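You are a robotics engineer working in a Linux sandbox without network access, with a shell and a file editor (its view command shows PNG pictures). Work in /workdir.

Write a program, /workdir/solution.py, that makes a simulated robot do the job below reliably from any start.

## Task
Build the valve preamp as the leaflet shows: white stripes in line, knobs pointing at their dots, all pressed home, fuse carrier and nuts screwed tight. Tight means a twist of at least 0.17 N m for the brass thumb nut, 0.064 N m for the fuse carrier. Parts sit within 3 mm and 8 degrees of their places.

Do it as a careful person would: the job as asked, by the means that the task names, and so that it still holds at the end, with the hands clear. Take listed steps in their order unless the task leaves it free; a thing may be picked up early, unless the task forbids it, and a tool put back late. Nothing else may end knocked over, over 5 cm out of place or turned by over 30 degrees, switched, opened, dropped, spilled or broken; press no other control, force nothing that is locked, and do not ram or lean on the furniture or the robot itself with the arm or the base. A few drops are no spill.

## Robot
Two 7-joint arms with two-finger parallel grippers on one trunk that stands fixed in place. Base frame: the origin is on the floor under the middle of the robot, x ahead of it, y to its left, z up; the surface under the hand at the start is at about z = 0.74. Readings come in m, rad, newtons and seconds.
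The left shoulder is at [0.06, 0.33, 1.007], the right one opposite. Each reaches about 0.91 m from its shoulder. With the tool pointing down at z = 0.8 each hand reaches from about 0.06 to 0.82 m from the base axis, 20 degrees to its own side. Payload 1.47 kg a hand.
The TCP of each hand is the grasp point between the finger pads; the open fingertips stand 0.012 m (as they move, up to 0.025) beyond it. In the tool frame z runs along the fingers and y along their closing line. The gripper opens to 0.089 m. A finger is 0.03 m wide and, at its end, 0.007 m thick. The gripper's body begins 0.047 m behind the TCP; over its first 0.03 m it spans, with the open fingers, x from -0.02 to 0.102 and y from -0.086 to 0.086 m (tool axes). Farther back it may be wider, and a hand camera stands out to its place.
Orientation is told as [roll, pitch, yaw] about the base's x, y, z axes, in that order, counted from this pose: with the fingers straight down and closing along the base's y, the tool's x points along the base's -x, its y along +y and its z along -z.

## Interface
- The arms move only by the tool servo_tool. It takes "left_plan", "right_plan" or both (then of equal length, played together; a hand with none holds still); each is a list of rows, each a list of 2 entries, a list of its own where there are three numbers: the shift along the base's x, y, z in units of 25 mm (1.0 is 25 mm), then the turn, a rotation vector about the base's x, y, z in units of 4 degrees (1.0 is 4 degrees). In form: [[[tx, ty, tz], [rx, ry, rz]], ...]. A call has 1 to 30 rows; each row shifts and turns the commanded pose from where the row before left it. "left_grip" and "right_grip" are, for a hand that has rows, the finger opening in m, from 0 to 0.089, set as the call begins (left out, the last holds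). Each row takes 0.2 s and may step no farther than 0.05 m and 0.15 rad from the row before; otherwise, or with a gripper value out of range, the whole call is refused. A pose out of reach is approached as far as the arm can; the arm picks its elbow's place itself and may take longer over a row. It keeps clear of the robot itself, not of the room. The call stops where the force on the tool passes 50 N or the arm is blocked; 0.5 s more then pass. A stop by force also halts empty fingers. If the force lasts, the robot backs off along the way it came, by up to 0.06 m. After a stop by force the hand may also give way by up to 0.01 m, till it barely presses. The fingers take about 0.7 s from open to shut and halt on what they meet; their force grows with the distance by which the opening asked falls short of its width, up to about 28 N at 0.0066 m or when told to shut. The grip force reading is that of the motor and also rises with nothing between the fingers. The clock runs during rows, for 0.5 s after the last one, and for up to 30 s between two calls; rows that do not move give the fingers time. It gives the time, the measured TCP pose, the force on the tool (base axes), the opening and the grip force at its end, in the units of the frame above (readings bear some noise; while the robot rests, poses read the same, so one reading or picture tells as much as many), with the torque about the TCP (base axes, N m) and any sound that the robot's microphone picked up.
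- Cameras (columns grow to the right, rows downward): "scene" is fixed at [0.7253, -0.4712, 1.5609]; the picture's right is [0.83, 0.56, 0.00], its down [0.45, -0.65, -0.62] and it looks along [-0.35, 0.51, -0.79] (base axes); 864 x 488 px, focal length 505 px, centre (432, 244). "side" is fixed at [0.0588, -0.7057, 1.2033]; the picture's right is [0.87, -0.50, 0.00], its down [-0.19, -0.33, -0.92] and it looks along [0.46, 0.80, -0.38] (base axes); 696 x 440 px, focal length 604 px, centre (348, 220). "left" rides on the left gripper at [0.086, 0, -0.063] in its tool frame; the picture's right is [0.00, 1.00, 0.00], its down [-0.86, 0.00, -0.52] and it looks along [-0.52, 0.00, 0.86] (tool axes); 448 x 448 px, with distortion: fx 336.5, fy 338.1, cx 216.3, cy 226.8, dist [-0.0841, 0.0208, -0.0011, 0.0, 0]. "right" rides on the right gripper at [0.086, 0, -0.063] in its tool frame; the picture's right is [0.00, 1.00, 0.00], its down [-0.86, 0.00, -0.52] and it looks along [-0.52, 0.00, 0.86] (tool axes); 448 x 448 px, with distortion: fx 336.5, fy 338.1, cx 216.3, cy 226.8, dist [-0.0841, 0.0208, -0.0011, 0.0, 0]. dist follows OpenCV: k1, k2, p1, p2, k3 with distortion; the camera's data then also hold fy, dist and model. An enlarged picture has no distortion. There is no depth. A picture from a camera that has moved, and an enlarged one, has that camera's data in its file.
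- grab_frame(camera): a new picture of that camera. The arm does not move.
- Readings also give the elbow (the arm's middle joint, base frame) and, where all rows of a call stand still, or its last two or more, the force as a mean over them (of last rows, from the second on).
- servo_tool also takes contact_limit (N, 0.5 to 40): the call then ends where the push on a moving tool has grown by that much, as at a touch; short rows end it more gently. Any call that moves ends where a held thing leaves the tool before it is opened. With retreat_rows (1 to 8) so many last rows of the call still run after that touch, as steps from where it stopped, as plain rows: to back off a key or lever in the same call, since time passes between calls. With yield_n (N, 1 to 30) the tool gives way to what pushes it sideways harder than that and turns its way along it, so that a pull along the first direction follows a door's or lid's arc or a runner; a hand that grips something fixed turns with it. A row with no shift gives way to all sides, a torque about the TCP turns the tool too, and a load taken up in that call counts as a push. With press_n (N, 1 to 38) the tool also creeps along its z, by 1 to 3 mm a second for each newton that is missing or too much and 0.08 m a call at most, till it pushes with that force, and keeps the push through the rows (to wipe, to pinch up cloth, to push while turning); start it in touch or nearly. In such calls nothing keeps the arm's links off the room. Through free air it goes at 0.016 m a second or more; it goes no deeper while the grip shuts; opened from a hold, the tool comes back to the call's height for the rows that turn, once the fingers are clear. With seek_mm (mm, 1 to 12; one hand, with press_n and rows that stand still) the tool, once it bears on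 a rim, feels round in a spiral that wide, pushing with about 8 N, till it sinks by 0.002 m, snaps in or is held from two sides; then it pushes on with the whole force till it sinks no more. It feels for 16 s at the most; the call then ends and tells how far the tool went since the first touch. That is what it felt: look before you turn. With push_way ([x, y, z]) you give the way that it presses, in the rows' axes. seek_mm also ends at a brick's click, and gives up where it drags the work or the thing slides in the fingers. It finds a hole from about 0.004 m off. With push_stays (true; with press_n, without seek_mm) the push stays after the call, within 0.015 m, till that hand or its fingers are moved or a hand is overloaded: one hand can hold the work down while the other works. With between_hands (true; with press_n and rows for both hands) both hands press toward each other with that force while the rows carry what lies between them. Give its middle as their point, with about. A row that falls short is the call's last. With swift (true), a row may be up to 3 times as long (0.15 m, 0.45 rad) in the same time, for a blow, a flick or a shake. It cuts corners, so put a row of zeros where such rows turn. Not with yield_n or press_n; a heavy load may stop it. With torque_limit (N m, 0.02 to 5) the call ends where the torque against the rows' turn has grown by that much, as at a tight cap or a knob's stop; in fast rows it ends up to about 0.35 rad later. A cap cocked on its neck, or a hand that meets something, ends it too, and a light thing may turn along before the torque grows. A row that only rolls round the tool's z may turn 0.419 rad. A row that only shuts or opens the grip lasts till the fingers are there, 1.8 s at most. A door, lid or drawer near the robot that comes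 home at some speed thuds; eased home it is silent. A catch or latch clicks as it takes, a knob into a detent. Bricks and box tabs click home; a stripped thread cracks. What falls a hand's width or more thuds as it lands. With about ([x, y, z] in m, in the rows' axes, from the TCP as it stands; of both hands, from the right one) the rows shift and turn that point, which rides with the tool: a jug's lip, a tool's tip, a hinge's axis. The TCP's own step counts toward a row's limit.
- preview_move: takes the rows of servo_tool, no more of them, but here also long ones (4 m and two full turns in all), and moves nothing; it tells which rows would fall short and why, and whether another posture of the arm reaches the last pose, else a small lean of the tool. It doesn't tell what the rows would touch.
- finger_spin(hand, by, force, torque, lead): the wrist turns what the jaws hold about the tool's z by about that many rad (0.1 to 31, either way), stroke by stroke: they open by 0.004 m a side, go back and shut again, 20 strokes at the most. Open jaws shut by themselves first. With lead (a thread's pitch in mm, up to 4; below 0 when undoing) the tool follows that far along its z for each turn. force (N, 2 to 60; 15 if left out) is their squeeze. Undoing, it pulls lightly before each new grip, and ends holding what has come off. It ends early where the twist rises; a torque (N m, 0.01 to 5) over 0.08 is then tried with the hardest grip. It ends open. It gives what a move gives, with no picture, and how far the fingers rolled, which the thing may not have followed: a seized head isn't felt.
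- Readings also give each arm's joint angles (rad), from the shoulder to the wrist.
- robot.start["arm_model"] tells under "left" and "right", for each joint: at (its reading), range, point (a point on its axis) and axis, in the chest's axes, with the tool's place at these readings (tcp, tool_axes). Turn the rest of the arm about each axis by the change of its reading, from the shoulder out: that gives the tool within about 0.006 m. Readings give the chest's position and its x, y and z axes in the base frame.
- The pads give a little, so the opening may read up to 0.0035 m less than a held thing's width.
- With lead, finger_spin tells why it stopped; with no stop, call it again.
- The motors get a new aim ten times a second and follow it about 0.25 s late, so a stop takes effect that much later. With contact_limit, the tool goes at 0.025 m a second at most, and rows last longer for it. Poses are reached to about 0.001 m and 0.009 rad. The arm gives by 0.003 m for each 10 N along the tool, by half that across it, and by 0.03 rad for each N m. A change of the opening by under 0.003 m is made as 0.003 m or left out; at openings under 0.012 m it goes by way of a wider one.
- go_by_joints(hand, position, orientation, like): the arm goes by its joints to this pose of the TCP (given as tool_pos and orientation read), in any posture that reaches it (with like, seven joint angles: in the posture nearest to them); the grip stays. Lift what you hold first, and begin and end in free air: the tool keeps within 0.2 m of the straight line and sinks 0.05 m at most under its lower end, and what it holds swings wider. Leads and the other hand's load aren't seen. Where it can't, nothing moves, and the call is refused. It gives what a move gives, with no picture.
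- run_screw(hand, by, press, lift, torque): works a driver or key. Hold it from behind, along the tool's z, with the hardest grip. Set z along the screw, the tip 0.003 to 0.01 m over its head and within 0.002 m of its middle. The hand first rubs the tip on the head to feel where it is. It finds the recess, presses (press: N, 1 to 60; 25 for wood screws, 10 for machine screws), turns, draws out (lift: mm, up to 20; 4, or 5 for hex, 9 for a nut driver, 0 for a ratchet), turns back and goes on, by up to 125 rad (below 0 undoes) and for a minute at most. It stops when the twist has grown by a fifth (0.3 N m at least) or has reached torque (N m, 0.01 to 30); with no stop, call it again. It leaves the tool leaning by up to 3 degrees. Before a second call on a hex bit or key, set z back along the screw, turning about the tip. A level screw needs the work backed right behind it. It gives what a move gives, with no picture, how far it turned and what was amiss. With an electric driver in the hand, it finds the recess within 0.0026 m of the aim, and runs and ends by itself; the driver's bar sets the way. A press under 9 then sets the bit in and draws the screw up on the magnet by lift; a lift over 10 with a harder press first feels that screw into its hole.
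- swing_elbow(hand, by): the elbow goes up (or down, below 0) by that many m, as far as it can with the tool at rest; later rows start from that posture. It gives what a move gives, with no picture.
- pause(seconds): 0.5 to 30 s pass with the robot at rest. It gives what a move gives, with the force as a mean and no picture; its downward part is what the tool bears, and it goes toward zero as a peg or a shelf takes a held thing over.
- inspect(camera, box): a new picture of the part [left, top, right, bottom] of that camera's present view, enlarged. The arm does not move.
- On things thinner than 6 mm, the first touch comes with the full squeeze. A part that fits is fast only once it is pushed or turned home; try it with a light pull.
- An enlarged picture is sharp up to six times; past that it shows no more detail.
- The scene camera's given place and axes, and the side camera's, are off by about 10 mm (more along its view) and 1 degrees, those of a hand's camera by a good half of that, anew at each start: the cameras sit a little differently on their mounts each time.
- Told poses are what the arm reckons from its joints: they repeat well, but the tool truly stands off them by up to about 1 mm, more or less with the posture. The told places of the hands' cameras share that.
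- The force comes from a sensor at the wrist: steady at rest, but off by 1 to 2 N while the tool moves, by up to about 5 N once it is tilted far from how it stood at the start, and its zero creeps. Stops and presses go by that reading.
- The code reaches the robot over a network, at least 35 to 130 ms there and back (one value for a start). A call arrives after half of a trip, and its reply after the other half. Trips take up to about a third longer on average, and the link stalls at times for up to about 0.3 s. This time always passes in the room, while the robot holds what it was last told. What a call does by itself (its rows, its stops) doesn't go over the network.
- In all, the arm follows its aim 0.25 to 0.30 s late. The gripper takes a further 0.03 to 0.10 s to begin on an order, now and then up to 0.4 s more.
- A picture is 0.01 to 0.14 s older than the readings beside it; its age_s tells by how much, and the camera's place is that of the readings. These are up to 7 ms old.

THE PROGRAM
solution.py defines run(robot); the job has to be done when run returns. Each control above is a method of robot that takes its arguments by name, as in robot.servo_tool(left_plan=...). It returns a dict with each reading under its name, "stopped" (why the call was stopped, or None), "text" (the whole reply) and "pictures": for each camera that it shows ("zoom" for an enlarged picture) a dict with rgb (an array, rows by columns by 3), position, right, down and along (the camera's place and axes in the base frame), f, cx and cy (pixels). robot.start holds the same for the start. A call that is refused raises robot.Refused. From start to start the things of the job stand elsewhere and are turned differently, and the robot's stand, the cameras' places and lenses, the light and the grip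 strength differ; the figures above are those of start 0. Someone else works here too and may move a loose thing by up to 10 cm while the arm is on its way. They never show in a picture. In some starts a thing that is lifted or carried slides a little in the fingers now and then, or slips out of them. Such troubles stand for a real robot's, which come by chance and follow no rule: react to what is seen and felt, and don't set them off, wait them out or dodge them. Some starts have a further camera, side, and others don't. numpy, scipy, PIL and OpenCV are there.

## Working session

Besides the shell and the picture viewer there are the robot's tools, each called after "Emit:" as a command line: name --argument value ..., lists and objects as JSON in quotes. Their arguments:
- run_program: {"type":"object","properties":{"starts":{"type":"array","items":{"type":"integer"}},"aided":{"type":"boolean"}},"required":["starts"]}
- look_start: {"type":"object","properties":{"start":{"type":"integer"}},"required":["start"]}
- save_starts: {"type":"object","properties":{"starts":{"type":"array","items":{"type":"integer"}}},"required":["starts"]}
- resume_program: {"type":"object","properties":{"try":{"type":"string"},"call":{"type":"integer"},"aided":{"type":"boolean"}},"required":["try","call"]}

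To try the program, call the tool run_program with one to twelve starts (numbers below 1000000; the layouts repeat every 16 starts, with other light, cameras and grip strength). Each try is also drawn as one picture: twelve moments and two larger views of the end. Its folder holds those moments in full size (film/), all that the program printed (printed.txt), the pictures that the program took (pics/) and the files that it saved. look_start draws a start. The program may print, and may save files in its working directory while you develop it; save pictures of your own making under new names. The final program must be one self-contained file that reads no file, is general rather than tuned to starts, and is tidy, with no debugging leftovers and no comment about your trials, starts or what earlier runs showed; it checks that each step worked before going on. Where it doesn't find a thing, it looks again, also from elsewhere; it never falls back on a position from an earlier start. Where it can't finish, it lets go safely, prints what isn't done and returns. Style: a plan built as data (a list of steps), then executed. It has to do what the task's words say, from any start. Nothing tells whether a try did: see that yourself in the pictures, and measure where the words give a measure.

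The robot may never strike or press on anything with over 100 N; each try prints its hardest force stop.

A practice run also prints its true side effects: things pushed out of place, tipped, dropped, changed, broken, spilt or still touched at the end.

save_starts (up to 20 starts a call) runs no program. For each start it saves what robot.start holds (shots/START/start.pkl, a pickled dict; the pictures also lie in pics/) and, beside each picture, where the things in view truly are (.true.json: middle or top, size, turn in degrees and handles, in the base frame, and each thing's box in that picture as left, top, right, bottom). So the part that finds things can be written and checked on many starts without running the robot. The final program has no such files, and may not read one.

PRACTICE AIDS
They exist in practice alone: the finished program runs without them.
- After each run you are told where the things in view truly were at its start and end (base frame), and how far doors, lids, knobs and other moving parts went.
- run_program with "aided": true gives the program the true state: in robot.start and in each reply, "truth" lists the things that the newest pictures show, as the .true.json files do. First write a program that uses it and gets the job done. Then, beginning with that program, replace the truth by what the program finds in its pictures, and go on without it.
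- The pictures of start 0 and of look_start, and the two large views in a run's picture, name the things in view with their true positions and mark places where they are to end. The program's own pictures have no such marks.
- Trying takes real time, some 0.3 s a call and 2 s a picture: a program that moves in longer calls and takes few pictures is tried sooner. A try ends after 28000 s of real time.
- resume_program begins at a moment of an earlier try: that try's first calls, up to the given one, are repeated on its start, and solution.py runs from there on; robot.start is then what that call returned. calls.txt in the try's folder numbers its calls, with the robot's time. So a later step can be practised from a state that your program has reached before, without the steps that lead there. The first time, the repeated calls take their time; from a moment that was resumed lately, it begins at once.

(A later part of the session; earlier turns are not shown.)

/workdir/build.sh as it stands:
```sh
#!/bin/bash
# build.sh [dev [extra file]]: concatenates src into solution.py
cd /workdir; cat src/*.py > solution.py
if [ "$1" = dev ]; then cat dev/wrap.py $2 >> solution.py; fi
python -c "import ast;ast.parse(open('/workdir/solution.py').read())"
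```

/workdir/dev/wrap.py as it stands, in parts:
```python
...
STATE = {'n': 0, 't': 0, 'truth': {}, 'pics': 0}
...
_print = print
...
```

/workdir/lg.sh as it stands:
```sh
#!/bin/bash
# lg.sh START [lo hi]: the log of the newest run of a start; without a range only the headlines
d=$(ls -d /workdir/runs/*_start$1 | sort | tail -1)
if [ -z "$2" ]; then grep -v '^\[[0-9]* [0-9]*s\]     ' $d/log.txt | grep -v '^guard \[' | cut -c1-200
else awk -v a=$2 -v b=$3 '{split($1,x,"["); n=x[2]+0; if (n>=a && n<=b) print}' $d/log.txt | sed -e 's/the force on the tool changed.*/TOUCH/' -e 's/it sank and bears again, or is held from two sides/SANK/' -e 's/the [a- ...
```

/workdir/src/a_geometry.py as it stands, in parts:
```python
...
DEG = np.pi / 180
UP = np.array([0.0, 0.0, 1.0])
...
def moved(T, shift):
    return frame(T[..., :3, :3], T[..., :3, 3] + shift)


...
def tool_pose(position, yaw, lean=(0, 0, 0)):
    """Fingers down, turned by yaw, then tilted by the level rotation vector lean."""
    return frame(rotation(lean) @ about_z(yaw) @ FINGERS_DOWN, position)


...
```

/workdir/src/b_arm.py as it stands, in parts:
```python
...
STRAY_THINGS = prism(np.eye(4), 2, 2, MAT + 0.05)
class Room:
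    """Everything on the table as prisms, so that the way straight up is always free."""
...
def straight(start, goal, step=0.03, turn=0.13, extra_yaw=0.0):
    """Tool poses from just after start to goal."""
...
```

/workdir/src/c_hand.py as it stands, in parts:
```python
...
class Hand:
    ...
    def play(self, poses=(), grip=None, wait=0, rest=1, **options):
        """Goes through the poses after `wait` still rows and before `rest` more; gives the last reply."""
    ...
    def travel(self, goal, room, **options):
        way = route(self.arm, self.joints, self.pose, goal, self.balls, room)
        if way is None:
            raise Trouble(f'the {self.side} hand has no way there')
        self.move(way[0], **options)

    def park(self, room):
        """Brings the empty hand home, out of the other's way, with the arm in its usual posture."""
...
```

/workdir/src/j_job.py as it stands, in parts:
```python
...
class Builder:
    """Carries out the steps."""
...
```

```bash
cd /workdir; grep -n "STEP.*nut" runs/034_start7/log.txt runs/034_start2/log.txt; n=$(grep "STEP left thumb" runs/034_start7/log.txt | sed 's/^\[\([0-9]*\).*/\1/'); ./lg.sh 7 $((n+20)) $((n+85))
```

```text
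runs/034_start7/log.txt:652:[691 1720s] === STEP left thumb nut
runs/034_start7/log.txt:816:[889 2326s] === STEP right thumb nut
runs/034_start2/log.txt:668:[707 1754s] === STEP left thumb nut
runs/034_start2/log.txt:779:[816 2124s] === STEP right thumb nut
[711] l 2  (497.0 407.5 780.1 y-116.9 l-0.2,0.2) F [-0.4 -0.4  0.7] Mz 0.020 w 43.7 
[712] l 5 {left_grip: 0.0} (497.0 407.5 780.0 y-116.9 l-0.2,0.2) F [-0.4 -0.4  0.6] Mz 0.010 w 24.9 
[713] l 5  (496.9 408.2 815.4 y-116.9 l-0.2,0.2) F [-0.5 -0.3 -0.2] Mz 0.020 w 24.9 
[714] l 17  (602.3 241.1 975.3 y-59.8 l0.4,0.1) F [-0.5 -0.3 -0.1] Mz 0.010 w 24.9 
[715] held_pose d [-0.8  0.2 -0.4] r [ 0.  -0.6  0. ] [0.7, 0.72] 0.0s
[716] check_before_put d [-0.1 -0.5 -0. ] yaw 0.06 match 0.82 0.0s
[716] carry put (601.8 241.7 939.9 y-59.5 l0.5,0.3) 0.1s
[717] l 3  (602.1 242.0 962.4 y-59.4 l0.3,0.0) F [-0.5 -0.2  0.1] Mz 0.010 w 24.9 
[718] l 2  (602.1 242.1 963.5 y-59.4 l0.7,0.3) F [-0.4 -0.3 -0.2] Mz 0.010 w 24.9 
[719] l 10 {contact_limit: 3} (601.6 240.9 939.9 y-59.5 l0.4,0.6) F [-0.4 -1.   0.9] Mz 0.010 w 24.9 TOUCH
[720] l 5 {left_grip: 0.032} (601.6 240.9 939.9 y-59.5 l0.4,0.6) F [-0.5 -0.3  0.5] Mz 0.020 w 32.5 
[721] l 5  (601.3 240.8 975.1 y-59.5 l0.4,0.6) F [-0.4 -0.5  0.4] Mz 0.010 w 32.5 
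[722] l 23  (338.8 483.1 1142.9 y-151.3 l0.0,-0.2) F [-0.4 -0.4  0.4] Mz 0.010 w 32.5 
[723] go_by l 0 {hand: left} (339.0 483.1 1143.9 y-151.3 l0.0,-0.2) F [-0.5 -0.4  0.6] Mz 0.010 w 32.5 
[723] plan_strokes left (602.2 241.4 934.3 y-89.5 l0.0,-0.0) 25 0.1s
[724] l 5 {left_grip: 0.034} (339.0 483.0 1144.0 y-151.2 l-0.0,-0.2) F [-0.5 -0.3  0.5] Mz 0.020 w 32.5 
[725] l 23  (602.9 241.1 970.0 y-89.9 l0.1,0.0) F [-0.5 -0.4  0.5] Mz 0.020 w 32.5 
[726] l 9 {contact_limit: 4} (602.5 241.1 934.0 y-89.4 l0.1,0.1) F [-0.3 -0.4  0.7] Mz 0.020 w 32.5 
[727] l 29 {yield_n: 1.5, left_grip: 0.022} (601.1 242.7 933.4 y78.6 l0.1,-0.1) F [0.  0.1 0.5] Mz 0.030 w 24.4 
[728] l 5 {left_grip: 0.032} (601.2 242.6 934.4 y78.6 l0.1,-0.1) F [-0.5 -0.2  0.4] Mz 0.010 w 31.6 
[729] l 26  (601.2 242.4 934.2 y-89.7 l-0.3,0.1) F [-0.3 -0.2  0.5] Mz 0.010 w 31.6 
[730] l 29 {yield_n: 1.5, left_grip: 0.022} (600.9 241.2 934.0 y78.3 l0.1,0.1) F [-0.7 -0.7  0.6] Mz 0.000 w 24.9 
[731] l 5 {left_grip: 0.032} (601.1 241.3 934.4 y78.3 l0.1,0.1) F [-0.3  0.   0.5] Mz 0.020 w 32.5 
[732] l 26  (601.2 242.5 935.1 y-89.5 l-0.0,0.1) F [-0.5 -0.2  0.5] Mz -0.010 w 32.5 
[733] l 29 {yield_n: 1.5, left_grip: 0.022} (600.8 241.3 934.3 y78.3 l-0.0,-0.1) F [-0.9 -0.6  0.6] Mz 0.000 w 24.4 
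[734] l 5 {left_grip: 0.032} (600.8 241.5 934.3 y78.3 l-0.0,-0.1) F [-0.5 -0.1  0.6] Mz 0.010 w 31.9 
[735] l 26  (600.7 241.7 934.5 y-89.2 l0.3,0.3) F [-0.5 -0.2  0.4] Mz 0.010 w 31.9 
[736] l 29 {yield_n: 1.5, left_grip: 0.022} (600.8 241.7 934.0 y78.8 l-0.0,-0.2) F [-0.7 -0.3  0.6] Mz 0.020 w 24.9 
[737] l 5 {left_grip: 0.032} (600.8 241.7 934.0 y78.8 l-0.0,-0.2) F [-0.4 -0.3  0.6] Mz 0.010 w 31.6 
[738] l 26  (601.0 241.8 935.1 y-89.5 l-0.2,-0.0) F [-0.3 -0.3  0.4] Mz 0.010 w 31.6 
[739] l 29 {yield_n: 1.5, left_grip: 0.022} (600.9 241.6 934.4 y78.4 l0.0,0.2) F [-0.6 -0.3  0.6] Mz -0.010 w 24.4 
[740] l 5 {left_grip: 0.032} (600.9 241.6 934.5 y78.5 l0.0,0.2) F [-0.4 -0.3  0.6] Mz 0.020 w 31.9 
[741] l 26  (601.7 241.5 934.6 y-89.6 l0.1,0.2) F [-0.4 -0.4  0.6] Mz 0.000 w 31.9 
[742] l 29 {yield_n: 1.5, left_grip: 0.022} (600.7 241.7 934.0 y78.2 l-0.2,-0.2) F [ 0.  -0.5  0.6] Mz -0.030 w 24.9 
[743] l 5 {left_grip: 0.032} (601.2 241.8 934.4 y78.3 l-0.2,-0.2) F [-0.2 -0.5  0.6] Mz 0.010 w 32.5 
[744] l 26  (601.0 241.3 934.4 y-89.5 l-0.1,-0.2) F [-0.3 -0.4  0.4] Mz 0.010 w 32.5 
[745] l 29 {yield_n: 1.5, left_grip: 0.022} (601.0 242.2 933.8 y78.4 l0.2,-0.0) F [2.2 0.2 0.4] Mz 0.010 w 24.4 
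[746] l 5 {left_grip: 0.032} (600.2 241.7 934.7 y78.4 l0.2,-0.0) F [-0.2 -0.2  0.4] Mz 0.000 w 31.6 
[747] l 26  (601.6 242.0 934.2 y-89.4 l0.2,0.0) F [-0.3 -0.4  0.6] Mz 0.010 w 31.6 
[748] l 29 {yield_n: 1.5, left_grip: 0.022} (600.8 241.4 933.8 y78.6 l-0.2,0.0) F [-2.7 -1.4  1. ] Mz 0.030 w 24.9 
[749] l 5 {left_grip: 0.032} (601.0 241.8 934.1 y78.6 l-0.2,0.1) F [-0.2 -0.2  0.6] Mz 0.010 w 31.6 
[750] l 26  (600.9 242.3 934.1 y-89.5 l-0.3,-0.0) F [-0.2 -0.4  0.5] Mz 0.000 w 31.6 
[751] l 29 {yield_n: 1.5, left_grip: 0.022} (601.1 241.6 933.5 y78.5 l-0.1,0.1) F [-0.7 -0.5  0.6] Mz -0.020 w 24.9 
[752] l 5 {left_grip: 0.032} (601.0 241.5 934.5 y78.5 l-0.1,0.1) F [-0.1 -0.2  0.5] Mz 0.010 w 31.9 
[753] l 26  (601.5 241.8 933.9 y-89.6 l-0.0,0.2) F [ 0.  -0.4  0.5] Mz 0.010 w 31.9 
[754] l 29 {yield_n: 1.5, left_grip: 0.022} (600.9 241.9 933.5 y78.3 l0.2,-0.2) F [ 0.  -0.2  0.5] Mz -0.020 w 24.9 
[755] l 5 {left_grip: 0.032} (600.8 241.6 934.4 y78.3 l0.2,-0.2) F [-0.1 -0.3  0.4] Mz 0.020 w 32.5 
[756] l 26  (600.8 242.6 934.0 y-89.5 l-0.1,-0.2) F [ 0.  -0.3  0.4] Mz 0.010 w 32.5 
[757] l 29 {yield_n: 1.5, left_grip: 0.022} (600.8 241.0 933.5 y78.4 l-0.2,0.2) F [-2.2 -1.7  0.4] Mz 0.040 w 24.9 
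[758] l 5 {left_grip: 0.032} (601.2 241.3 933.8 y78.4 l-0.2,0.2) F [ 0.  -0.2  0.4] Mz 0.000 w 31.6 
[759] l 26  (600.7 242.1 934.2 y-89.2 l-0.2,-0.1) F [-0.2 -0.3  0.3] Mz 0.010 w 31.6 
[760] l 29 {yield_n: 1.5, left_grip: 0.022} (600.6 241.3 934.2 y78.8 l0.1,-0.3) F [ 0.5 -0.2  0.4] Mz -0.020 w 24.9 
[761] l 5 {left_grip: 0.032} (600.6 241.3 934.2 y78.8 l0.1,-0.3) F [-0.2 -0.3  0.3] Mz 0.020 w 31.9 
[762] l 26  (600.9 241.8 934.4 y-89.4 l0.0,0.0) F [-0.1 -0.4  0.4] Mz 0.000 w 31.9 
[763] l 29 {yield_n: 1.5, left_grip: 0.022} (600.8 241.7 934.6 y78.4 l-0.1,-0.1) F [-0.3  0.1  0.4] Mz -0.020 w 24.9 
[764] l 5 {left_grip: 0.032} (600.8 241.7 934.6 y78.4 l-0.1,-0.1) F [ 0.  -0.3  0.3] Mz 0.010 w 31.9 
[765] l 26  (600.9 241.9 934.3 y-89.5 l-0.1,-0.3) F [ 0.  -0.3  0.4] Mz 0.010 w 31.9 
[766] l 29 {yield_n: 1.5, left_grip: 0.022} (601.2 242.4 934.6 y78.5 l0.0,0.2) F [1.4 1.9 0.2] Mz -0.010 w 24.9 
[767] l 5 {left_grip: 0.032} (600.7 241.0 934.4 y78.5 l0.0,0.2) F [-0.1 -0.4  0.3] Mz 0.020 w 31.9 
[768] l 26  (601.4 243.2 934.3 y-89.6 l-0.1,0.2) F [-0.2 -0.2  0.3] Mz 0.010 w 31.9 
[769] l 29 {yield_n: 1.5, left_grip: 0.022} (600.9 241.4 934.6 y78.3 l0.0,0.1) F [-2.7 -0.4  0.8] Mz 0.050 w 24.9 
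[770] l 5 {left_grip: 0.032} (600.9 241.4 934.6 y78.3 l0.0,0.1) F [-0.2 -0.3  0.3] Mz 0.010 w 31.9 
[771] l 26  (601.5 241.1 934.5 y-89.2 l-0.1,0.1) F [-0.1 -0.3  0.2] Mz 0.010 w 31.9 
[772] l 29 {yield_n: 1.5, left_grip: 0.022} (600.7 241.0 934.5 y78.7 l0.1,-0.2) F [-0.6 -1.8  0.4] Mz -0.040 w 24.9 
[773] l 5 {left_grip: 0.032} (600.1 241.9 934.8 y78.7 l0.1,-0.2) F [-0.3 -0.3  0.3] Mz 0.010 w 31.9 
[774] l 26  (601.7 241.5 934.6 y-89.6 l0.1,-0.1) F [-0.2 -0.6  0.2] Mz 0.010 w 32.5 
[775] l 29 {yield_n: 1.5, left_grip: 0.022} (601.1 242.0 934.6 y78.7 l-0.1,-0.1) F [0.8 0.9 0.2] Mz 0.020 w 24.9 
[776] l 5 {left_grip: 0.032} (600.8 241.7 934.5 y78.7 l-0.0,-0.1) F [-0.1 -0.4  0.2] Mz 0.010 w 32.5 
```

```bash
cd /workdir; ls runs/034_start7 | head -30; ./lg.sh 7 777 890 | grep -v "l 26\|l 6 " | grep "yield\|left_grip: 0.032\|!!!" | cut -c1-150
```

```text
calls.txt
events.bin
film
film.png
log.txt
pics
printed.txt
saves.pkl
solution.py
start.pkl
views.bin
[778] l 5 {left_grip: 0.032} (601.0 241.6 934.2 y-89.7 l-0.1,-0.2) F [-0.3 -0.3  0.3] Mz 0.010 w 32.5 
[779] !!! left thumb nut: the nut does not come tight
[846] l 29 {yield_n: 1.5, left_grip: 0.022} (600.9 242.8 934.7 y78.7 l-0.2,-0.2) F [2.5 0.3 0.1] Mz 0.060 w 24.9 
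[847] l 5 {left_grip: 0.032} (600.2 242.9 934.6 y78.5 l-0.3,-0.2) F [-0.3 -0.4  0.1] Mz 0.010 w 32.5 
[849] l 9 {yield_n: 1.5, left_grip: 0.02} (601.3 242.4 934.2 y-121.6 l-0.1,-0.1) F [0.3 0.4 0. ] Mz 0.100 w 24.9 
[850] l 5 {left_grip: 0.032} (601.3 242.4 934.2 y-121.6 l-0.1,-0.1) F [-0.3 -0.2 -0.1] Mz 0.000 w 31.6 
[852] l 9 {yield_n: 1.5, left_grip: 0.018} (601.1 242.1 934.8 y-121.4 l-0.0,-0.0) F [-1.  -0.1  0.6] Mz -0.020 w 24.9 
[853] l 5 {left_grip: 0.032} (601.1 242.2 934.7 y-121.4 l-0.0,-0.0) F [-0.3 -0.1  0.2] Mz 0.000 w 31.6 
[855] l 29 {yield_n: 1.5, left_grip: 0.018} (600.9 242.1 934.6 y78.3 l-0.1,-0.1) F [0.  0.1 0.2] Mz 0.000 w 24.9 
[856] l 5 {left_grip: 0.032} (600.9 242.1 934.6 y78.3 l-0.1,-0.1) F [-0.2 -0.3  0. ] Mz 0.000 w 32.5 
[858] l 29 {yield_n: 1.5, left_grip: 0.018} (600.8 241.3 934.1 y78.5 l0.2,-0.0) F [ 0.2 -1.9  0.1] Mz 0.000 w 24.9 
[859] l 5 {left_grip: 0.032} (601.1 242.6 934.0 y78.5 l0.2,-0.0) F [-0.2 -0.1  0.2] Mz 0.000 w 32.5 
[861] l 29 {yield_n: 1.5, left_grip: 0.018} (600.9 241.9 934.4 y78.5 l-0.2,-0.1) F [-1.2  1.1  1. ] Mz 0.020 w 24.9 
[862] l 5 {left_grip: 0.032} (600.9 241.9 934.4 y78.5 l-0.2,-0.1) F [-0.1  0.   0.4] Mz 0.010 w 32.5 
[864] l 29 {yield_n: 1.5, left_grip: 0.018} (600.9 242.5 934.5 y78.5 l-0.0,-0.1) F [0.4 1.4 0.5] Mz 0.040 w 24.9 
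[865] l 5 {left_grip: 0.032} (600.6 241.6 934.0 y78.6 l-0.0,-0.1) F [-0.4  0.   0.2] Mz 0.010 w 32.5 
[867] l 29 {yield_n: 1.5, left_grip: 0.018} (601.0 242.5 934.8 y78.4 l0.1,0.1) F [0.7 0.7 0.3] Mz 0.040 w 24.9 
[868] l 5 {left_grip: 0.032} (600.9 241.8 935.0 y78.4 l0.2,0.1) F [-0.2  0.   0.3] Mz 0.000 w 32.5 
[870] l 29 {yield_n: 1.5, left_grip: 0.018} (600.9 241.9 934.4 y78.2 l-0.2,0.0) F [ 0.  -0.7  0.2] Mz 0.050 w 24.9 
[871] l 5 {left_grip: 0.032} (601.1 242.3 934.4 y78.2 l-0.2,-0.1) F [-0.3  0.1  0.2] Mz 0.010 w 32.5 
[873] l 29 {yield_n: 1.5, left_grip: 0.018} (600.9 242.2 933.9 y78.7 l-0.3,0.2) F [ 0.2 -0.1  0.4] Mz 0.020 w 24.9 
[874] l 5 {left_grip: 0.032} (600.9 242.2 933.9 y78.8 l-0.3,0.2) F [-0.4  0.   0.4] Mz 0.000 w 32.5 
[876] l 29 {yield_n: 1.5, left_grip: 0.018} (600.9 242.5 934.6 y78.5 l0.4,-0.1) F [1.3 1.4 0.3] Mz 0.050 w 24.9 
[877] l 5 {left_grip: 0.032} (600.9 242.1 934.7 y78.5 l0.5,-0.1) F [-0.5  0.   0.1] Mz 0.000 w 32.5 
[879] l 9 {yield_n: 1.5, left_grip: 0.016} (601.4 242.8 933.8 y-121.5 l-0.0,-0.3) F [-0.1  0.4  0.8] Mz 0.180 w 24.9 
[880] l 5 {left_grip: 0.032} (600.5 242.3 933.8 y-121.6 l0.0,-0.2) F [-0.5  0.   0. ] Mz 0.010 w 31.6 
[882] l 9 {yield_n: 1.5, left_grip: 0.014} (601.4 242.9 934.6 y-121.5 l0.0,-0.2) F [-0.2  0.7  0.8] Mz 0.250 w 24.9 
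[883] l 5 {left_grip: 0.032} (600.5 242.4 934.6 y-121.6 l0.0,-0.2) F [-0.4  0.   0.2] Mz 0.010 w 32.5 
[885] l 9 {yield_n: 1.5, left_grip: 0.014} (601.9 243.8 934.7 y-121.2 l0.1,-0.1) F [ 3.1  0.  -0.1] Mz 0.230 w 24.9 
[886] l 5 {left_grip: 0.032} (601.1 243.0 935.0 y-121.6 l0.1,0.1) F [-0.3  0.2 -0.1] Mz 0.000 w 32.5 
[888] l 5 {left_grip: 0.032} (601.8 243.4 933.6 y-89.5 l-0.0,0.1) F [-0.4  0.1 -0.1] Mz 0.010 w 32.5 
```

```bash
cd /workdir; grep -l finger_spin exp/*.py; grep -h -i "spin" runs/0*/printed.txt 2>/dev/null | cut -c1-420 | head -40
```

```text
exp/e5.py
exp/e6.py
exp/e8.py
spin z [0.5441, 0.0188, 0.8569] F [-0.4, 0.3, 0.0] M [-0.04, -0.06, 0.01] w 0.0288 0.1 ['fingers rolled: 0.017', 'strokes: 2', 'stopped: the twist at the wrist rose to the torque asked for']
spin z [0.6021, 0.2415, 0.9319] F [0.1, -0.2, 0.0] M [0.03, 0.02, 0.01] w 0.0129 0.1 ['stops so far: 3, the hardest at 58 N', 'fingers rolled: 16.406', 'strokes: 8']
spin z [0.6004, 0.2415, 0.9331] F [0.1, -0.1, 0.1] M [0.01, 0.03, 0.02] w 0.0129 0.2 ['stops so far: 3, the hardest at 58 N', 'fingers rolled: 19.199', 'strokes: 7']
spin z [0.5991, 0.2428, 0.9354] F [0.1, 0.2, -0.1] M [-0.03, 0.03, 0.02] w 0.0129 0.1 ['stops so far: 3, the hardest at 58 N', 'fingers rolled: 15.708', 'strokes: 8']
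spin z [0.6002, 0.2442, 0.9354] F [0.1, 0.2, -0.2] M [-0.03, 0.02, 0.02] w 0.0129 0.1 ['stops so far: 3, the hardest at 58 N', 'fingers rolled: 18.85', 'strokes: 7']
spin z [0.5971, 0.0022, 0.9294] F [0.3, 0.1, 0.3] M [-0.03, 0.02, 0.03] w 0.0367 9.7 ['stops so far: 3, the hardest at 58 N', 'fingers rolled: 0.0', 'strokes: 0', 'stopped: the jaws are shut, and hold nothing']
spin z [0.5971, 0.0022, 0.9294] F [0.3, 0.4, 0.6] M [-0.04, 0.01, 0.02] w 0.0367 9.7 ['stops so far: 3, the hardest at 58 N', 'fingers rolled: 0.0', 'strokes: 0', 'stopped: the jaws are shut, and hold nothing']
spin z [0.5971, 0.0022, 0.9294] F [0.3, 0.4, 0.6] M [-0.03, 0.02, 0.02] w 0.0367 9.9 ['stops so far: 3, the hardest at 58 N', 'fingers rolled: 0.0', 'strokes: 0', 'stopped: the jaws are shut, and hold nothing']
spin z [0.5971, 0.0022, 0.9294] F [0.2, 0.5, 0.6] M [-0.04, 0.0, 0.03] w 0.0367 9.7 ['stops so far: 3, the hardest at 58 N', 'fingers rolled: 0.0', 'strokes: 0', 'stopped: the jaws are shut, and hold nothing']
spin 0.07 z [0.4455, 0.1442, 0.8583] F [0.1, -0.2, -0.2] M [-0.03, 0.03, 0.01] w 0.0283 0.2 ['fingers rolled: 0.192', 'strokes: 2', 'stopped: the twist at the wrist rose to the torque asked for']
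spin 0.1 z [0.4453, 0.1439, 0.8582] F [-0.5, -0.3, -0.2] M [-0.02, -0.02, 0.02] w 0.0283 0.2 ['fingers rolled: 0.017', 'strokes: 2', 'stopped: the twist at the wrist rose to the torque asked for']
spin 0.15 z [0.4455, 0.1443, 0.8588] F [-0.1, 0.0, -0.3] M [-0.03, 0.0, -0.01] w 0.0283 0.1 ['fingers rolled: 0.017', 'strokes: 2', 'stopped: the twist at the wrist rose to the torque asked for']
spin 0.25 z [0.4478, 0.1438, 0.8732] F [1.4, -1.7, 1.1] M [0.11, 0.13, 0.07] w 0.0888 0.0 ['stopped: the force on the tool changed by as much as was asked; the commanded pose is now the measured one', 'fingers rolled: 0.017', 'strokes: 1']
spin 0.2 z [0.3678, -0.0935, 0.9224] F [-0.3, -0.1, 0.2] M [0.02, -0.05, 0.01] w 0.0 21.5 ['fingers rolled: 0.175', 'strokes: 1', 'stopped: the grip shut on nothing']
spin 0.2 z [0.3678, -0.0935, 0.9224] F [-0.4, -0.3, 0.3] M [0.05, -0.07, 0.02] w 0.0 21.6 ['fingers rolled: 0.0', 'strokes: 0', 'stopped: the jaws are shut, and hold nothing']
spin 0.3 z [0.3678, -0.0935, 0.9224] F [-0.2, -0.3, 0.1] M [0.06, -0.04, 0.02] w 0.0 22.2 ['fingers rolled: 0.0', 'strokes: 0', 'stopped: the jaws are shut, and hold nothing']
spin 0.5 z [0.3678, -0.0935, 0.9224] F [-0.5, -0.2, 0.2] M [0.04, -0.07, 0.02] w 0.0 21.6 ['fingers rolled: 0.0', 'strokes: 0', 'stopped: the jaws are shut, and hold nothing']
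spin 0.25 z [0.3842, 0.1693, 0.9464] F [-0.4, -0.7, 1.1] M [0.08, -0.05, 0.0] w 0.0 22.6 ['fingers rolled: 1.745', 'strokes: 2', 'stopped: the grip shut on nothing']
spin 0.25 z [0.3843, 0.1693, 0.9465] F [-0.5, -0.7, 0.9] M [0.07, -0.06, 0.0] w 0.0 22.8 ['fingers rolled: 0.0', 'strokes: 0', 'stopped: the jaws are shut, and hold nothing']
spin 0.2 z [0.3718, -0.0683, 0.9377] F [-0.1, -0.3, 0.2] M [0.06, -0.01, 0.0] w 0.0372 0.0 ['fingers rolled: 20.769', 'strokes: 7']
spin 0.2 z [0.3724, -0.0686, 0.9351] F [-0.4, -0.3, 0.1] M [0.04, -0.07, 0.01] w 0.0372 0.0 ['fingers rolled: 15.882', 'strokes: 6']
spin 0.3 z [0.3723, -0.0686, 0.9351] F [-0.4, -0.5, 0.3] M [0.07, -0.06, 0.0] w 0.0367 0.1 ['fingers rolled: 1.466', 'strokes: 3', 'stopped: the twist at the wrist rose to the torque asked for']
spin 0.5 z [0.3721, -0.0685, 0.9348] F [-0.2, -0.4, 0.3] M [0.07, -0.02, 0.02] w 0.0376 0.0 ['fingers rolled: 6.388', 'strokes: 9', 'stopped: it turns too hard, or the strokes slip, at about 0.29 N m']
```

```bash
cd /workdir; ls runs | tr '\n' ' '; grep -l finger_spin runs/*/calls.txt; cat exp/base.py | head -60
```

```text
002_start2 004_start1 005_start1 006_start0 006_start1 006_start2 006_start3 007_start10 007_start11 007_start12 007_start13 007_start14 007_start15 007_start4 007_start5 007_start6 007_start7 007_start8 007_start9 008_start0 009_start0 010_start13 011_start7 012_start6 013_start6 014_start6 015_start6 016_start6 017_start6 018_start3 019_start19 020_start16 020_start17 020_start18 020_start20 020_start21 020_start22 020_start23 020_start24 020_start25 020_start26 020_start27 020_start28 021_start6 022_start4 022_start6 023_start4 024_start4 025_start4 026_start4 027_start4 028_start1 028_start2 029_start13 029_start2 029_start4 029_start6 030_start4 031_start4 032_start4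 033_start4 034_start0 034_start1 034_start10 034_start12 034_start15 034_start2 034_start3 034_start4 034_start5 034_start6 034_start7 034_start8 runs/011_start7/calls.txt
runs/012_start6/calls.txt
runs/014_start6/calls.txt
runs/030_start4/calls.txt
import numpy as np, time, pickle, cv2
from scipy.spatial.transform import Rotation as Rot
R0=np.diag([-1.,1,-1])
def rot(v): return Rot.from_rotvec(v).as_matrix()
def rv(R): return Rot.from_matrix(R).as_rotvec()
def down(yaw=0,tilt=0):
    "yaw deg about z; tilt deg about tool y (positive: fingers point forward/away from camera side)"
    return rot([0,0,np.radians(yaw)])@rot([0,-np.radians(tilt),0])@R0
class B:
    verbose=True
    def __init__(s,robot):
        s.r=robot; s.last=robot.start; s.truth=robot.start.get('truth')
    def call(s,name,**k):
        t=time.time()
        r=getattr(s.r,name)(**k)
        if 'left_tool_pos' in r: s.last=r
        if r.get('truth'): s.truth=r['truth']
        s.dt=time.time()-t
        return r
    def pose(s,h):
        return np.array(s.last[h+'_tool_pos']), Rot.from_euler('xyz',s.last[h+'_orientation']).as_matrix()@R0
    def rows(s,p0,Ra,p,R,step=0.04,turn=0.14):
        d=np.array(p)-p0; w=rv(R@Ra.T)
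        n=int(max(1,np.ceil(np.linalg.norm(d)/step),np.ceil(np.linalg.norm(w)/turn)))
        return [[list(d/n/0.025),list(np.degrees(w)/n/4)]]*n
    def go(s,h,p=None,R=None,step=0.04,turn=0.14,grip=None,**k):
        p0,Ra=s.pose(h)
        p=p0 if p is None else p; R=Ra if R is None else R
        rows=s.rows(p0,Ra,p,R,step,turn)
        if grip is not None: k[h+'_grip']=grip
        for i in range(0,len(rows),30):
            r=s.call('servo_tool',**{h+'_plan':rows[i:i+30]},**k)
            if r['stopped']: print('STOPPED',r['stopped']); break
        p1,R1=s.pose(h)
        if s.verbose: print(f'go {h} err',np.round((p1-p)*1000,1),np.round(np.degrees(rv(R1@R.T)),2),'q',s.last[h+'_joint angles'],'F',s.last[h+'_contact_force'],'w',s.last[h+'_grip_width'],'dt %.2f'%s.dt)
        return r
    def still(s,h,n=1,grip=None,**k):
        if grip is not None: k[h+'_grip']=grip
        return s.call('servo_tool',**{h+'_plan':[[[0,0,0],[0,0,0]]]*n},**k)
    def things(s,name): return [t for t in s.truth if name in t['name']]
    def campose(s,h):
        p,R=s.pose(h)
        return p+R@[0.086,0,-0.063], R@np.array([[0,1,0],[-.8552,0,-.5183],[-.5183,0,.8552]]).T
    def zoom(s,h,P,size):
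        if h in('left','right'):
            c,Rc=s.campose(h); W=H=448; f=336.5; cx,cy=216.3,226.8
        else:
            q=s.r.start['pictures'][h]; H,W=q['rgb'].shape[:2]; c=q['position']; Rc=np.array([q['right'],q['down'],q['along']]).T; f,cx,cy=q['f'],q['cx'],q['cy']
        x=Rc.T@(np.array(P)-c); u=cx+f*x[0]/x[2]; v=cy+f*x[1]/x[2]; r=f*size/2/x[2]
        z=s.call('inspect',camera=h,box=np.clip([u-r,v-r,u+r,v+r],0,[W,H,W,H]).astype(int).tolist())['pictures']['zoom']
        return z
    def look(s,h,P,dist,yaw=0,tilt=0):
        R=down(yaw,tilt); a=R@[-.5183,0,.8552]
        p=np.array(P)-a*dist-R@[0.086,0,-0.063]
        return s.go(h,p,R)
def brief(r):
    print('   |',' | '.join(l for l in r['text'].split('\n') if not any(k in l for k in('chest','elbow','joint','orientation'))))
def Tch(b):
    ch=b.things('chassis')[0]; a=np.radians(ch['yaw']); Rz=rot([0,0,a])
    return (lambda x,y,z: np.array([ch['centre'][0],ch['centre'][1],0.752])+Rz@[x,y,z]), ch['yaw']
```

```bash
cd /workdir; ./lg.sh 10 535 570; tail -12 runs/034_start10/calls.txt | cut -c1-300
```

```text
[535] l 5 {left_grip: 0.053} (338.5 483.0 1143.8 y-151.6 l-0.3,-0.0) F [-0.5  0.4 -0.2] Mz 0.000 w 52.4 
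[536] l 27  (370.7 154.1 837.7 y112.3 l-0.1,-0.2) F [-0.6  0.4 -0.5] Mz 0.000 w 52.4 
[537] check_before_pick d [ 0.2  0.  -0.1] r [-0. -0.  0.] like 0.70 0.0s
[538] l 2  (372.1 155.6 837.8 y111.8 l-0.1,-0.2) F [-0.5  0.3 -0.3] Mz 0.000 w 52.4 
[539] l 2  (371.3 154.6 837.0 y111.8 l0.2,0.2) F [-0.6  0.3 -0.4] Mz 0.000 w 52.4 
[540] l 9 {contact_limit: 4} (372.4 155.6 801.1 y111.7 l-0.1,-0.0) F [-0.4  0.3 -0.4] Mz 0.000 w 52.4 
[541] l 2  (372.1 155.6 802.2 y111.7 l-0.1,-0.1) F [-0.4  0.1 -0.4] Mz 0.000 w 52.4 
[542] l 5 {left_grip: 0.0} (372.1 155.6 802.2 y111.7 l-0.1,-0.1) F [-0.3  0.1 -0.4] Mz 0.000 w 34.0 
[543] l 5  (371.7 155.3 837.5 y111.7 l-0.1,-0.1) F [-0.6  0.5 -1.6] Mz -0.010 w 34.0 
[544] l 21  (424.6 29.6 884.0 y6.0 l0.1,-0.2) F [-0.5  0.5 -1.5] Mz 0.000 w 34.0 
[545] held_pose d [1.7 0.2 0.5] r [-0.  0. -0.] [0.67, 0.67] 0.0s
[546] check_before_put d [-0.3  0.8  0.1] yaw 0.03 match 0.83 0.0s
[546] carry put (425.8 30.0 850.1 y5.9 l0.0,-0.0) 0.1s
[547] l 2  (425.7 30.1 873.6 y6.0 l0.1,-0.2) F [-0.3  0.4 -1.3] Mz 0.000 w 34.0 
[548] l 10 {contact_limit: 7} (426.2 30.2 855.6 y5.5 l-0.3,0.1) F [ 0.5 -0.3 -2.9] Mz 0.000 w 34.0 TOUCH
[549] l 20 {yield_n: 1.5, contact_limit: 25} (426.0 29.9 850.3 y5.5 l-0.1,-0.1) F [-0.2  0.5 -0.8] Mz -0.010 w 34.0 TOUCH
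[550] l 5 {left_grip: 0.041} (425.9 29.9 850.3 y5.5 l-0.1,-0.1) F [-0.4  0.3 -0.6] Mz -0.010 w 40.8 
[551] l 5  (426.4 30.0 884.8 y5.5 l-0.1,-0.1) F [-0.7  0.4 -0.4] Mz 0.000 w 40.8 
[551] === STEP fuse carrier F1
[552] l 30  (348.1 427.6 1122.3 y-176.0 l0.0,-0.3) F [-0.5  0.2 -0.4] Mz 0.000 w 40.8 
[553] l 6  (337.3 482.0 1145.8 y-151.2 l0.1,-0.4) F [-0.6  0.3 -0.7] Mz 0.010 w 40.8 
[554] r 5 {right_grip: 0.089} (339.4 -482.3 1144.5 y151.3 l-0.0,0.2) F [-0.4  0.1  0. ] Mz -0.010 w 88.4 
[555] r 30  (243.3 -248.7 901.9 y3.6 l-10.8,0.6) F [-0.5 -0.4  0.3] Mz 0.000 w 88.4 
[556] r 1  (243.3 -248.7 901.9 y3.6 l-10.8,0.6) F [-0.4 -0.2  0.3] Mz 0.000 w 88.4 
[556] !!! fuse carrier F1: the right hand fell short
[557] r 29  (243.4 -248.7 902.0 y3.6 l-10.8,0.6) F [-0.4 -0.2  0.2] Mz -0.010 w 88.4 
[557] !!! fuse carrier F1: the right hand fell short
[558] r 29  (243.4 -248.7 902.0 y3.6 l-10.8,0.6) F [-0.5 -0.4  0.1] Mz 0.000 w 88.4 
[558] !!! fuse carrier F1: the right hand fell short
[559] r 29  (243.4 -248.7 902.0 y3.6 l-10.8,0.6) F [-0.6 -0.3  0.1] Mz 0.000 w 88.4 
[559] !!! fuse carrier F1: the right hand fell short
[560] r 29  (243.4 -248.7 902.0 y3.6 l-10.8,0.6) F [-0.4 -0.2  0.3] Mz 0.000 w 88.4 
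[560] !!! fuse carrier F1: the right hand fell short
[561] r 29  (243.4 -248.7 902.0 y3.6 l-10.8,0.6) F [-0.4 -0.2  0.1] Mz 0.000 w 88.4 
[561] !!! fuse carrier F1: the right hand fell short
[562] r 29  (243.4 -248.7 902.0 y3.6 l-10.8,0.6) F [-0.2 -0.3  0. ] Mz -0.010 w 88.4 
[562] !!! the right hand fell short
[562] !!! Not done: fuse carrier F1, knob GAIN, knob TONE, knob LEVEL, valve guard, left thumb nut, right thumb nut
551 1290.7 s servo_tool
552 1297.4 s servo_tool
553 1299.2 s servo_tool
554 1301.2 s servo_tool
555 1308.4 s servo_tool
556 1309.2 s servo_tool
557 1310.1 s servo_tool
558 1310.9 s servo_tool
559 1311.8 s servo_tool
560 1312.6 s servo_tool
561 1313.5 s servo_tool
562 1314.3 s servo_tool
```

```bash
cd /workdir; cat > exp/x3.py <<'E'

def run(robot):
    b = Builder(robot); STATE['hands'] = {h.side: h for h in b.hands}
    hand = b.hands[1]; room = Room([STRAY_THINGS])
    b.hands[0].park(room); hand.park(room)
    out = open('prev.txt', 'w')
    for yaw in (0, -45, 45, -90, 90, -150):
        for y in (-0.42, -0.33, -0.25, -0.12):
            hand.travel(tool_pose([0.42, y, 0.95], yaw * DEG), room)
            for z in (0.80, 0.87, 0.94, 1.01):
                rows = [[[0, 0, (z - 0.95) / 0.025], [0, 0, 0]]] + [[[-0.5, 0, 0], [0, 0, 0]]] * 28
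                r = robot.preview_move(right_plan=rows)
                _print(yaw, y, z, '|', r['text'].replace('\n', ' / ')[:700], file=out, flush=True)
    # the place where it stuck
    hand.park(room)
    hand.travel(tool_pose([0.30, -0.249, 0.95], 3.6 * DEG, [-10.8 * DEG, 0, 0]), room)
    r = hand.play(straight(hand.pose, tool_pose([0.22, -0.249, 0.88], 3.6 * DEG, [-10.8 * DEG, 0, 0])))
    _print(r['text'], file=out)
    r = hand.play(straight(hand.pose, moved(hand.pose, 0.1 * UP)))
    _print(r['text'], file=out)
    r = hand.play(straight(hand.pose, moved(hand.pose, [0.06, 0, 0])))
    _print(r['text'], file=out)
E
./build.sh dev exp/x3.py
```

```text
(no output)
```

Emit:
run_program --starts '[10]' --aided true

```text
start 10: the program crashed; ended at 29 s after 19 calls; force stops 0; side effects: none; picture: runs/035_start10/film.png
truly, at the start (base frame, m): preamp chassis middle [0.434, -0.06, 0.834], turned -84.0 degrees; black valve guard middle [0.471, -0.418, 0.766], turned 6.0 degrees; small valve middle [0.344, 0.228, 0.767], turned 179.0 degrees; small valve middle [0.49, 0.22, 0.768], turned 112.0 degrees; large valve middle [0.442, 0.162, 0.799], turned -84.0 degrees; red input transformer middle [0.265, 0.031, 0.769], turned 3.0 degrees; blue capacitor middle [0.417, -0.283, 0.793], turned -84.0 degrees; screening can middle [0.525, 0.314, 0.771], turned -107.0 degrees; brass thumb nut middle [0.321, 0.276, 0.76], turned -150.0 degrees; blue capacitor middle [0.486, -0.276, 0.793], turned -84.0 degrees; screening can middle [0.559, 0.248, 0.771], turned -130.0 degrees; brass thumb nut middle [0.365, 0.293, 0.76], turned 98.0 degrees; fuse carrier middle [0.266, -0.264, 0.759], turned -167.0 degrees; red pointer knob middle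 [0.406, -0.362, 0.761], turned -127.0 degrees; blue pointer knob middle [0.477, -0.35, 0.761], turned 160.0 degrees; yellow pointer knob middle [0.326, -0.354, 0.761], turned 55.0 degrees
truly, at the end (base frame, m): preamp chassis middle [0.434, -0.06, 0.834], turned -84.0 degrees; black valve guard middle [0.471, -0.418, 0.766], turned 6.0 degrees; small valve middle [0.344, 0.228, 0.767], turned 179.0 degrees; small valve middle [0.49, 0.22, 0.768], turned 112.0 degrees; large valve middle [0.442, 0.162, 0.799], turned -84.0 degrees; red input transformer middle [0.265, 0.031, 0.769], turned 3.0 degrees; blue capacitor middle [0.417, -0.283, 0.793], turned -84.0 degrees; screening can middle [0.525, 0.314, 0.771], turned -107.0 degrees; brass thumb nut middle [0.321, 0.276, 0.76], turned -150.0 degrees; blue capacitor middle [0.486, -0.276, 0.793], turned -84.0 degrees; screening can middle [0.559, 0.248, 0.771], turned -130.0 degrees; brass thumb nut middle [0.365, 0.293, 0.76], turned 98.0 degrees; fuse carrier middle [0.266, -0.264, 0.759], turned -167.0 degrees; red pointer knob middle [0.406, -0.362, 0.761], turned -127.0 degrees; blue pointer knob middle [0.477, -0.35, 0.761], turned 160.0 degrees; yellow pointer knob middle [0.326, -0.354, 0.761], turned 55.0 degrees
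Traceback (most recent call last):
  File "solution.py", line 2005, in run
    hand.travel(tool_pose([0.42, y, 0.95], yaw * DEG), room)
    ~~~~~~~~~~~^^^^^^^^^^^^^^^^^^^^^^^^^^^^^^^^^^^^^^^^^^^^^
  File "solution.py", line 432, in travel
    raise Trouble(f'the {self.side} hand has no way there')
<run_path>.Trouble: the right hand has no way there
```

```bash
cd /workdir; cut -c1-420 runs/035_start10/prev.txt; sed -i 's/            hand.travel(tool_pose(\[0.42, y, 0.95\], yaw \* DEG), room)/            try: hand.travel(tool_pose([0.42, y, 0.95], yaw * DEG), room)\n            except Trouble as t: _print(yaw, y, t, file=out); hand.park(room); continue/' exp/x3.py; ./build.sh dev exp/x3.py
```

```text
0 -0.42 0.8 | right hand would fall short: row 17, 18, 19, 20, 21, 22, 23, 24, 25, 26, 27, 28, 29 (row 17: joint 4, 7 at its end (1 is at the shoulder); short by 0.012 m and 0.0 rad; no clear posture reaches the last pose from here)
0 -0.42 0.87 | right hand would fall short: row 24, 25, 26, 27, 28, 29 (row 24: the arm would meet the robot's body; short by 0.011 m and 0.0 rad; no clear posture reaches the last pose from here)
0 -0.42 0.94 | right hand would fall short: row 24, 25, 26, 27, 28, 29 (row 24: the arm would meet the robot's body; short by 0.013 m and 0.0 rad; no clear posture reaches the last pose from here)
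0 -0.42 1.01 | right hand would fall short: row 25, 26, 27, 28, 29 (row 25: the arm would meet the robot's body; short by 0.013 m and 0.0 rad; no clear posture reaches the last pose from here)
0 -0.33 0.8 | right hand would fall short: row 11, 14, 15, 16, 17, 18, 19, 20, 21, 22, 23, 24, 25, 26, 27, 28, 29 (row 11: the arm would meet the robot's body; short by 0.005 m and 0.0 rad; no clear posture reaches the last pose from here)
0 -0.33 0.87 | right hand would fall short: row 17, 18, 19, 20, 21, 22, 23, 24, 25, 26, 27, 28, 29 (row 17: the arm would meet the robot's body; short by 0.012 m and 0.0 rad; no clear posture reaches the last pose from here)
0 -0.33 0.94 | right hand would fall short: row 17, 18, 19, 20, 21, 22, 23, 24, 25, 26, 27, 28, 29 (row 17: the arm would meet the robot's body; short by 0.012 m and 0.0 rad; no clear posture reaches the last pose from here)
0 -0.33 1.01 | right hand would fall short: row 23, 24, 25, 26, 27, 28, 29 (row 23: the arm would meet the robot's body; short by 0.013 m and 0.0 rad; no clear posture reaches the last pose from here)
0 -0.25 0.8 | right hand would fall short: row 11, 13, 14, 15, 16, 17, 18, 19, 20, 21, 22, 23, 24, 25, 26, 27, 28, 29 (row 11: the arm would meet the robot's body; short by 0.009 m and 0.0 rad; no clear posture reaches the last pose from here)
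0 -0.25 0.87 | right hand would fall short: row 17, 18, 19, 20, 21, 22, 23, 24, 25, 26, 27, 28, 29 (row 17: the arm would meet the robot's body; short by 0.011 m and 0.0 rad; no clear posture reaches the last pose from here)
0 -0.25 0.94 | right hand would fall short: row 15, 16, 17, 18, 19, 20, 21, 22, 23, 24, 25, 26, 27, 28, 29 (row 15: the arm would meet the robot's body; short by 0.013 m and 0.0 rad; no clear posture reaches the last pose from here)
0 -0.25 1.01 | right hand would fall short: row 23, 24, 25, 26, 27, 28, 29 (row 23: the arm would meet the robot's body; short by 0.013 m and 0.0 rad; no clear posture reaches the last pose from here)
```

Emit:
run_program --starts '[10]' --aided true

```text
start 10: the program ran to its end; ended at 131 s after 129 calls; force stops 0; side effects: none; picture: runs/036_start10/film.png
truly, at the start (base frame, m): preamp chassis middle [0.434, -0.06, 0.834], turned -84.0 degrees; black valve guard middle [0.471, -0.418, 0.766], turned 6.0 degrees; small valve middle [0.344, 0.228, 0.767], turned 179.0 degrees; small valve middle [0.49, 0.22, 0.768], turned 112.0 degrees; large valve middle [0.442, 0.162, 0.799], turned -84.0 degrees; red input transformer middle [0.265, 0.031, 0.769], turned 3.0 degrees; blue capacitor middle [0.417, -0.283, 0.793], turned -84.0 degrees; screening can middle [0.525, 0.314, 0.771], turned -107.0 degrees; brass thumb nut middle [0.321, 0.276, 0.76], turned -150.0 degrees; blue capacitor middle [0.486, -0.276, 0.793], turned -84.0 degrees; screening can middle [0.559, 0.248, 0.771], turned -130.0 degrees; brass thumb nut middle [0.365, 0.293, 0.76], turned 98.0 degrees; fuse carrier middle [0.266, -0.264, 0.759], turned -167.0 degrees; red pointer knob middle [0.406, -0.362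, 0.761], turned -127.0 degrees; blue pointer knob middle [0.477, -0.35, 0.761], turned 160.0 degrees; yellow pointer knob middle [0.326, -0.354, 0.761], turned 55.0 degrees
truly, at the end (base frame, m): preamp chassis middle [0.434, -0.06, 0.834], turned -84.0 degrees; black valve guard middle [0.471, -0.418, 0.766], turned 6.0 degrees; small valve middle [0.344, 0.228, 0.767], turned 179.0 degrees; small valve middle [0.49, 0.22, 0.768], turned 112.0 degrees; large valve middle [0.442, 0.162, 0.799], turned -84.0 degrees; red input transformer middle [0.265, 0.031, 0.769], turned 3.0 degrees; blue capacitor middle [0.417, -0.283, 0.793], turned -84.0 degrees; screening can middle [0.525, 0.314, 0.771], turned -107.0 degrees; brass thumb nut middle [0.321, 0.276, 0.76], turned -150.0 degrees; blue capacitor middle [0.486, -0.276, 0.793], turned -84.0 degrees; screening can middle [0.559, 0.248, 0.771], turned -130.0 degrees; brass thumb nut middle [0.365, 0.293, 0.76], turned 98.0 degrees; fuse carrier middle [0.266, -0.264, 0.759], turned -167.0 degrees; red pointer knob middle [0.406, -0.362, 0.761], turned -127.0 degrees; blue pointer knob middle [0.477, -0.35, 0.761], turned 160.0 degrees; yellow pointer knob middle [0.326, -0.354, 0.761], turned 55.0 degrees
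```

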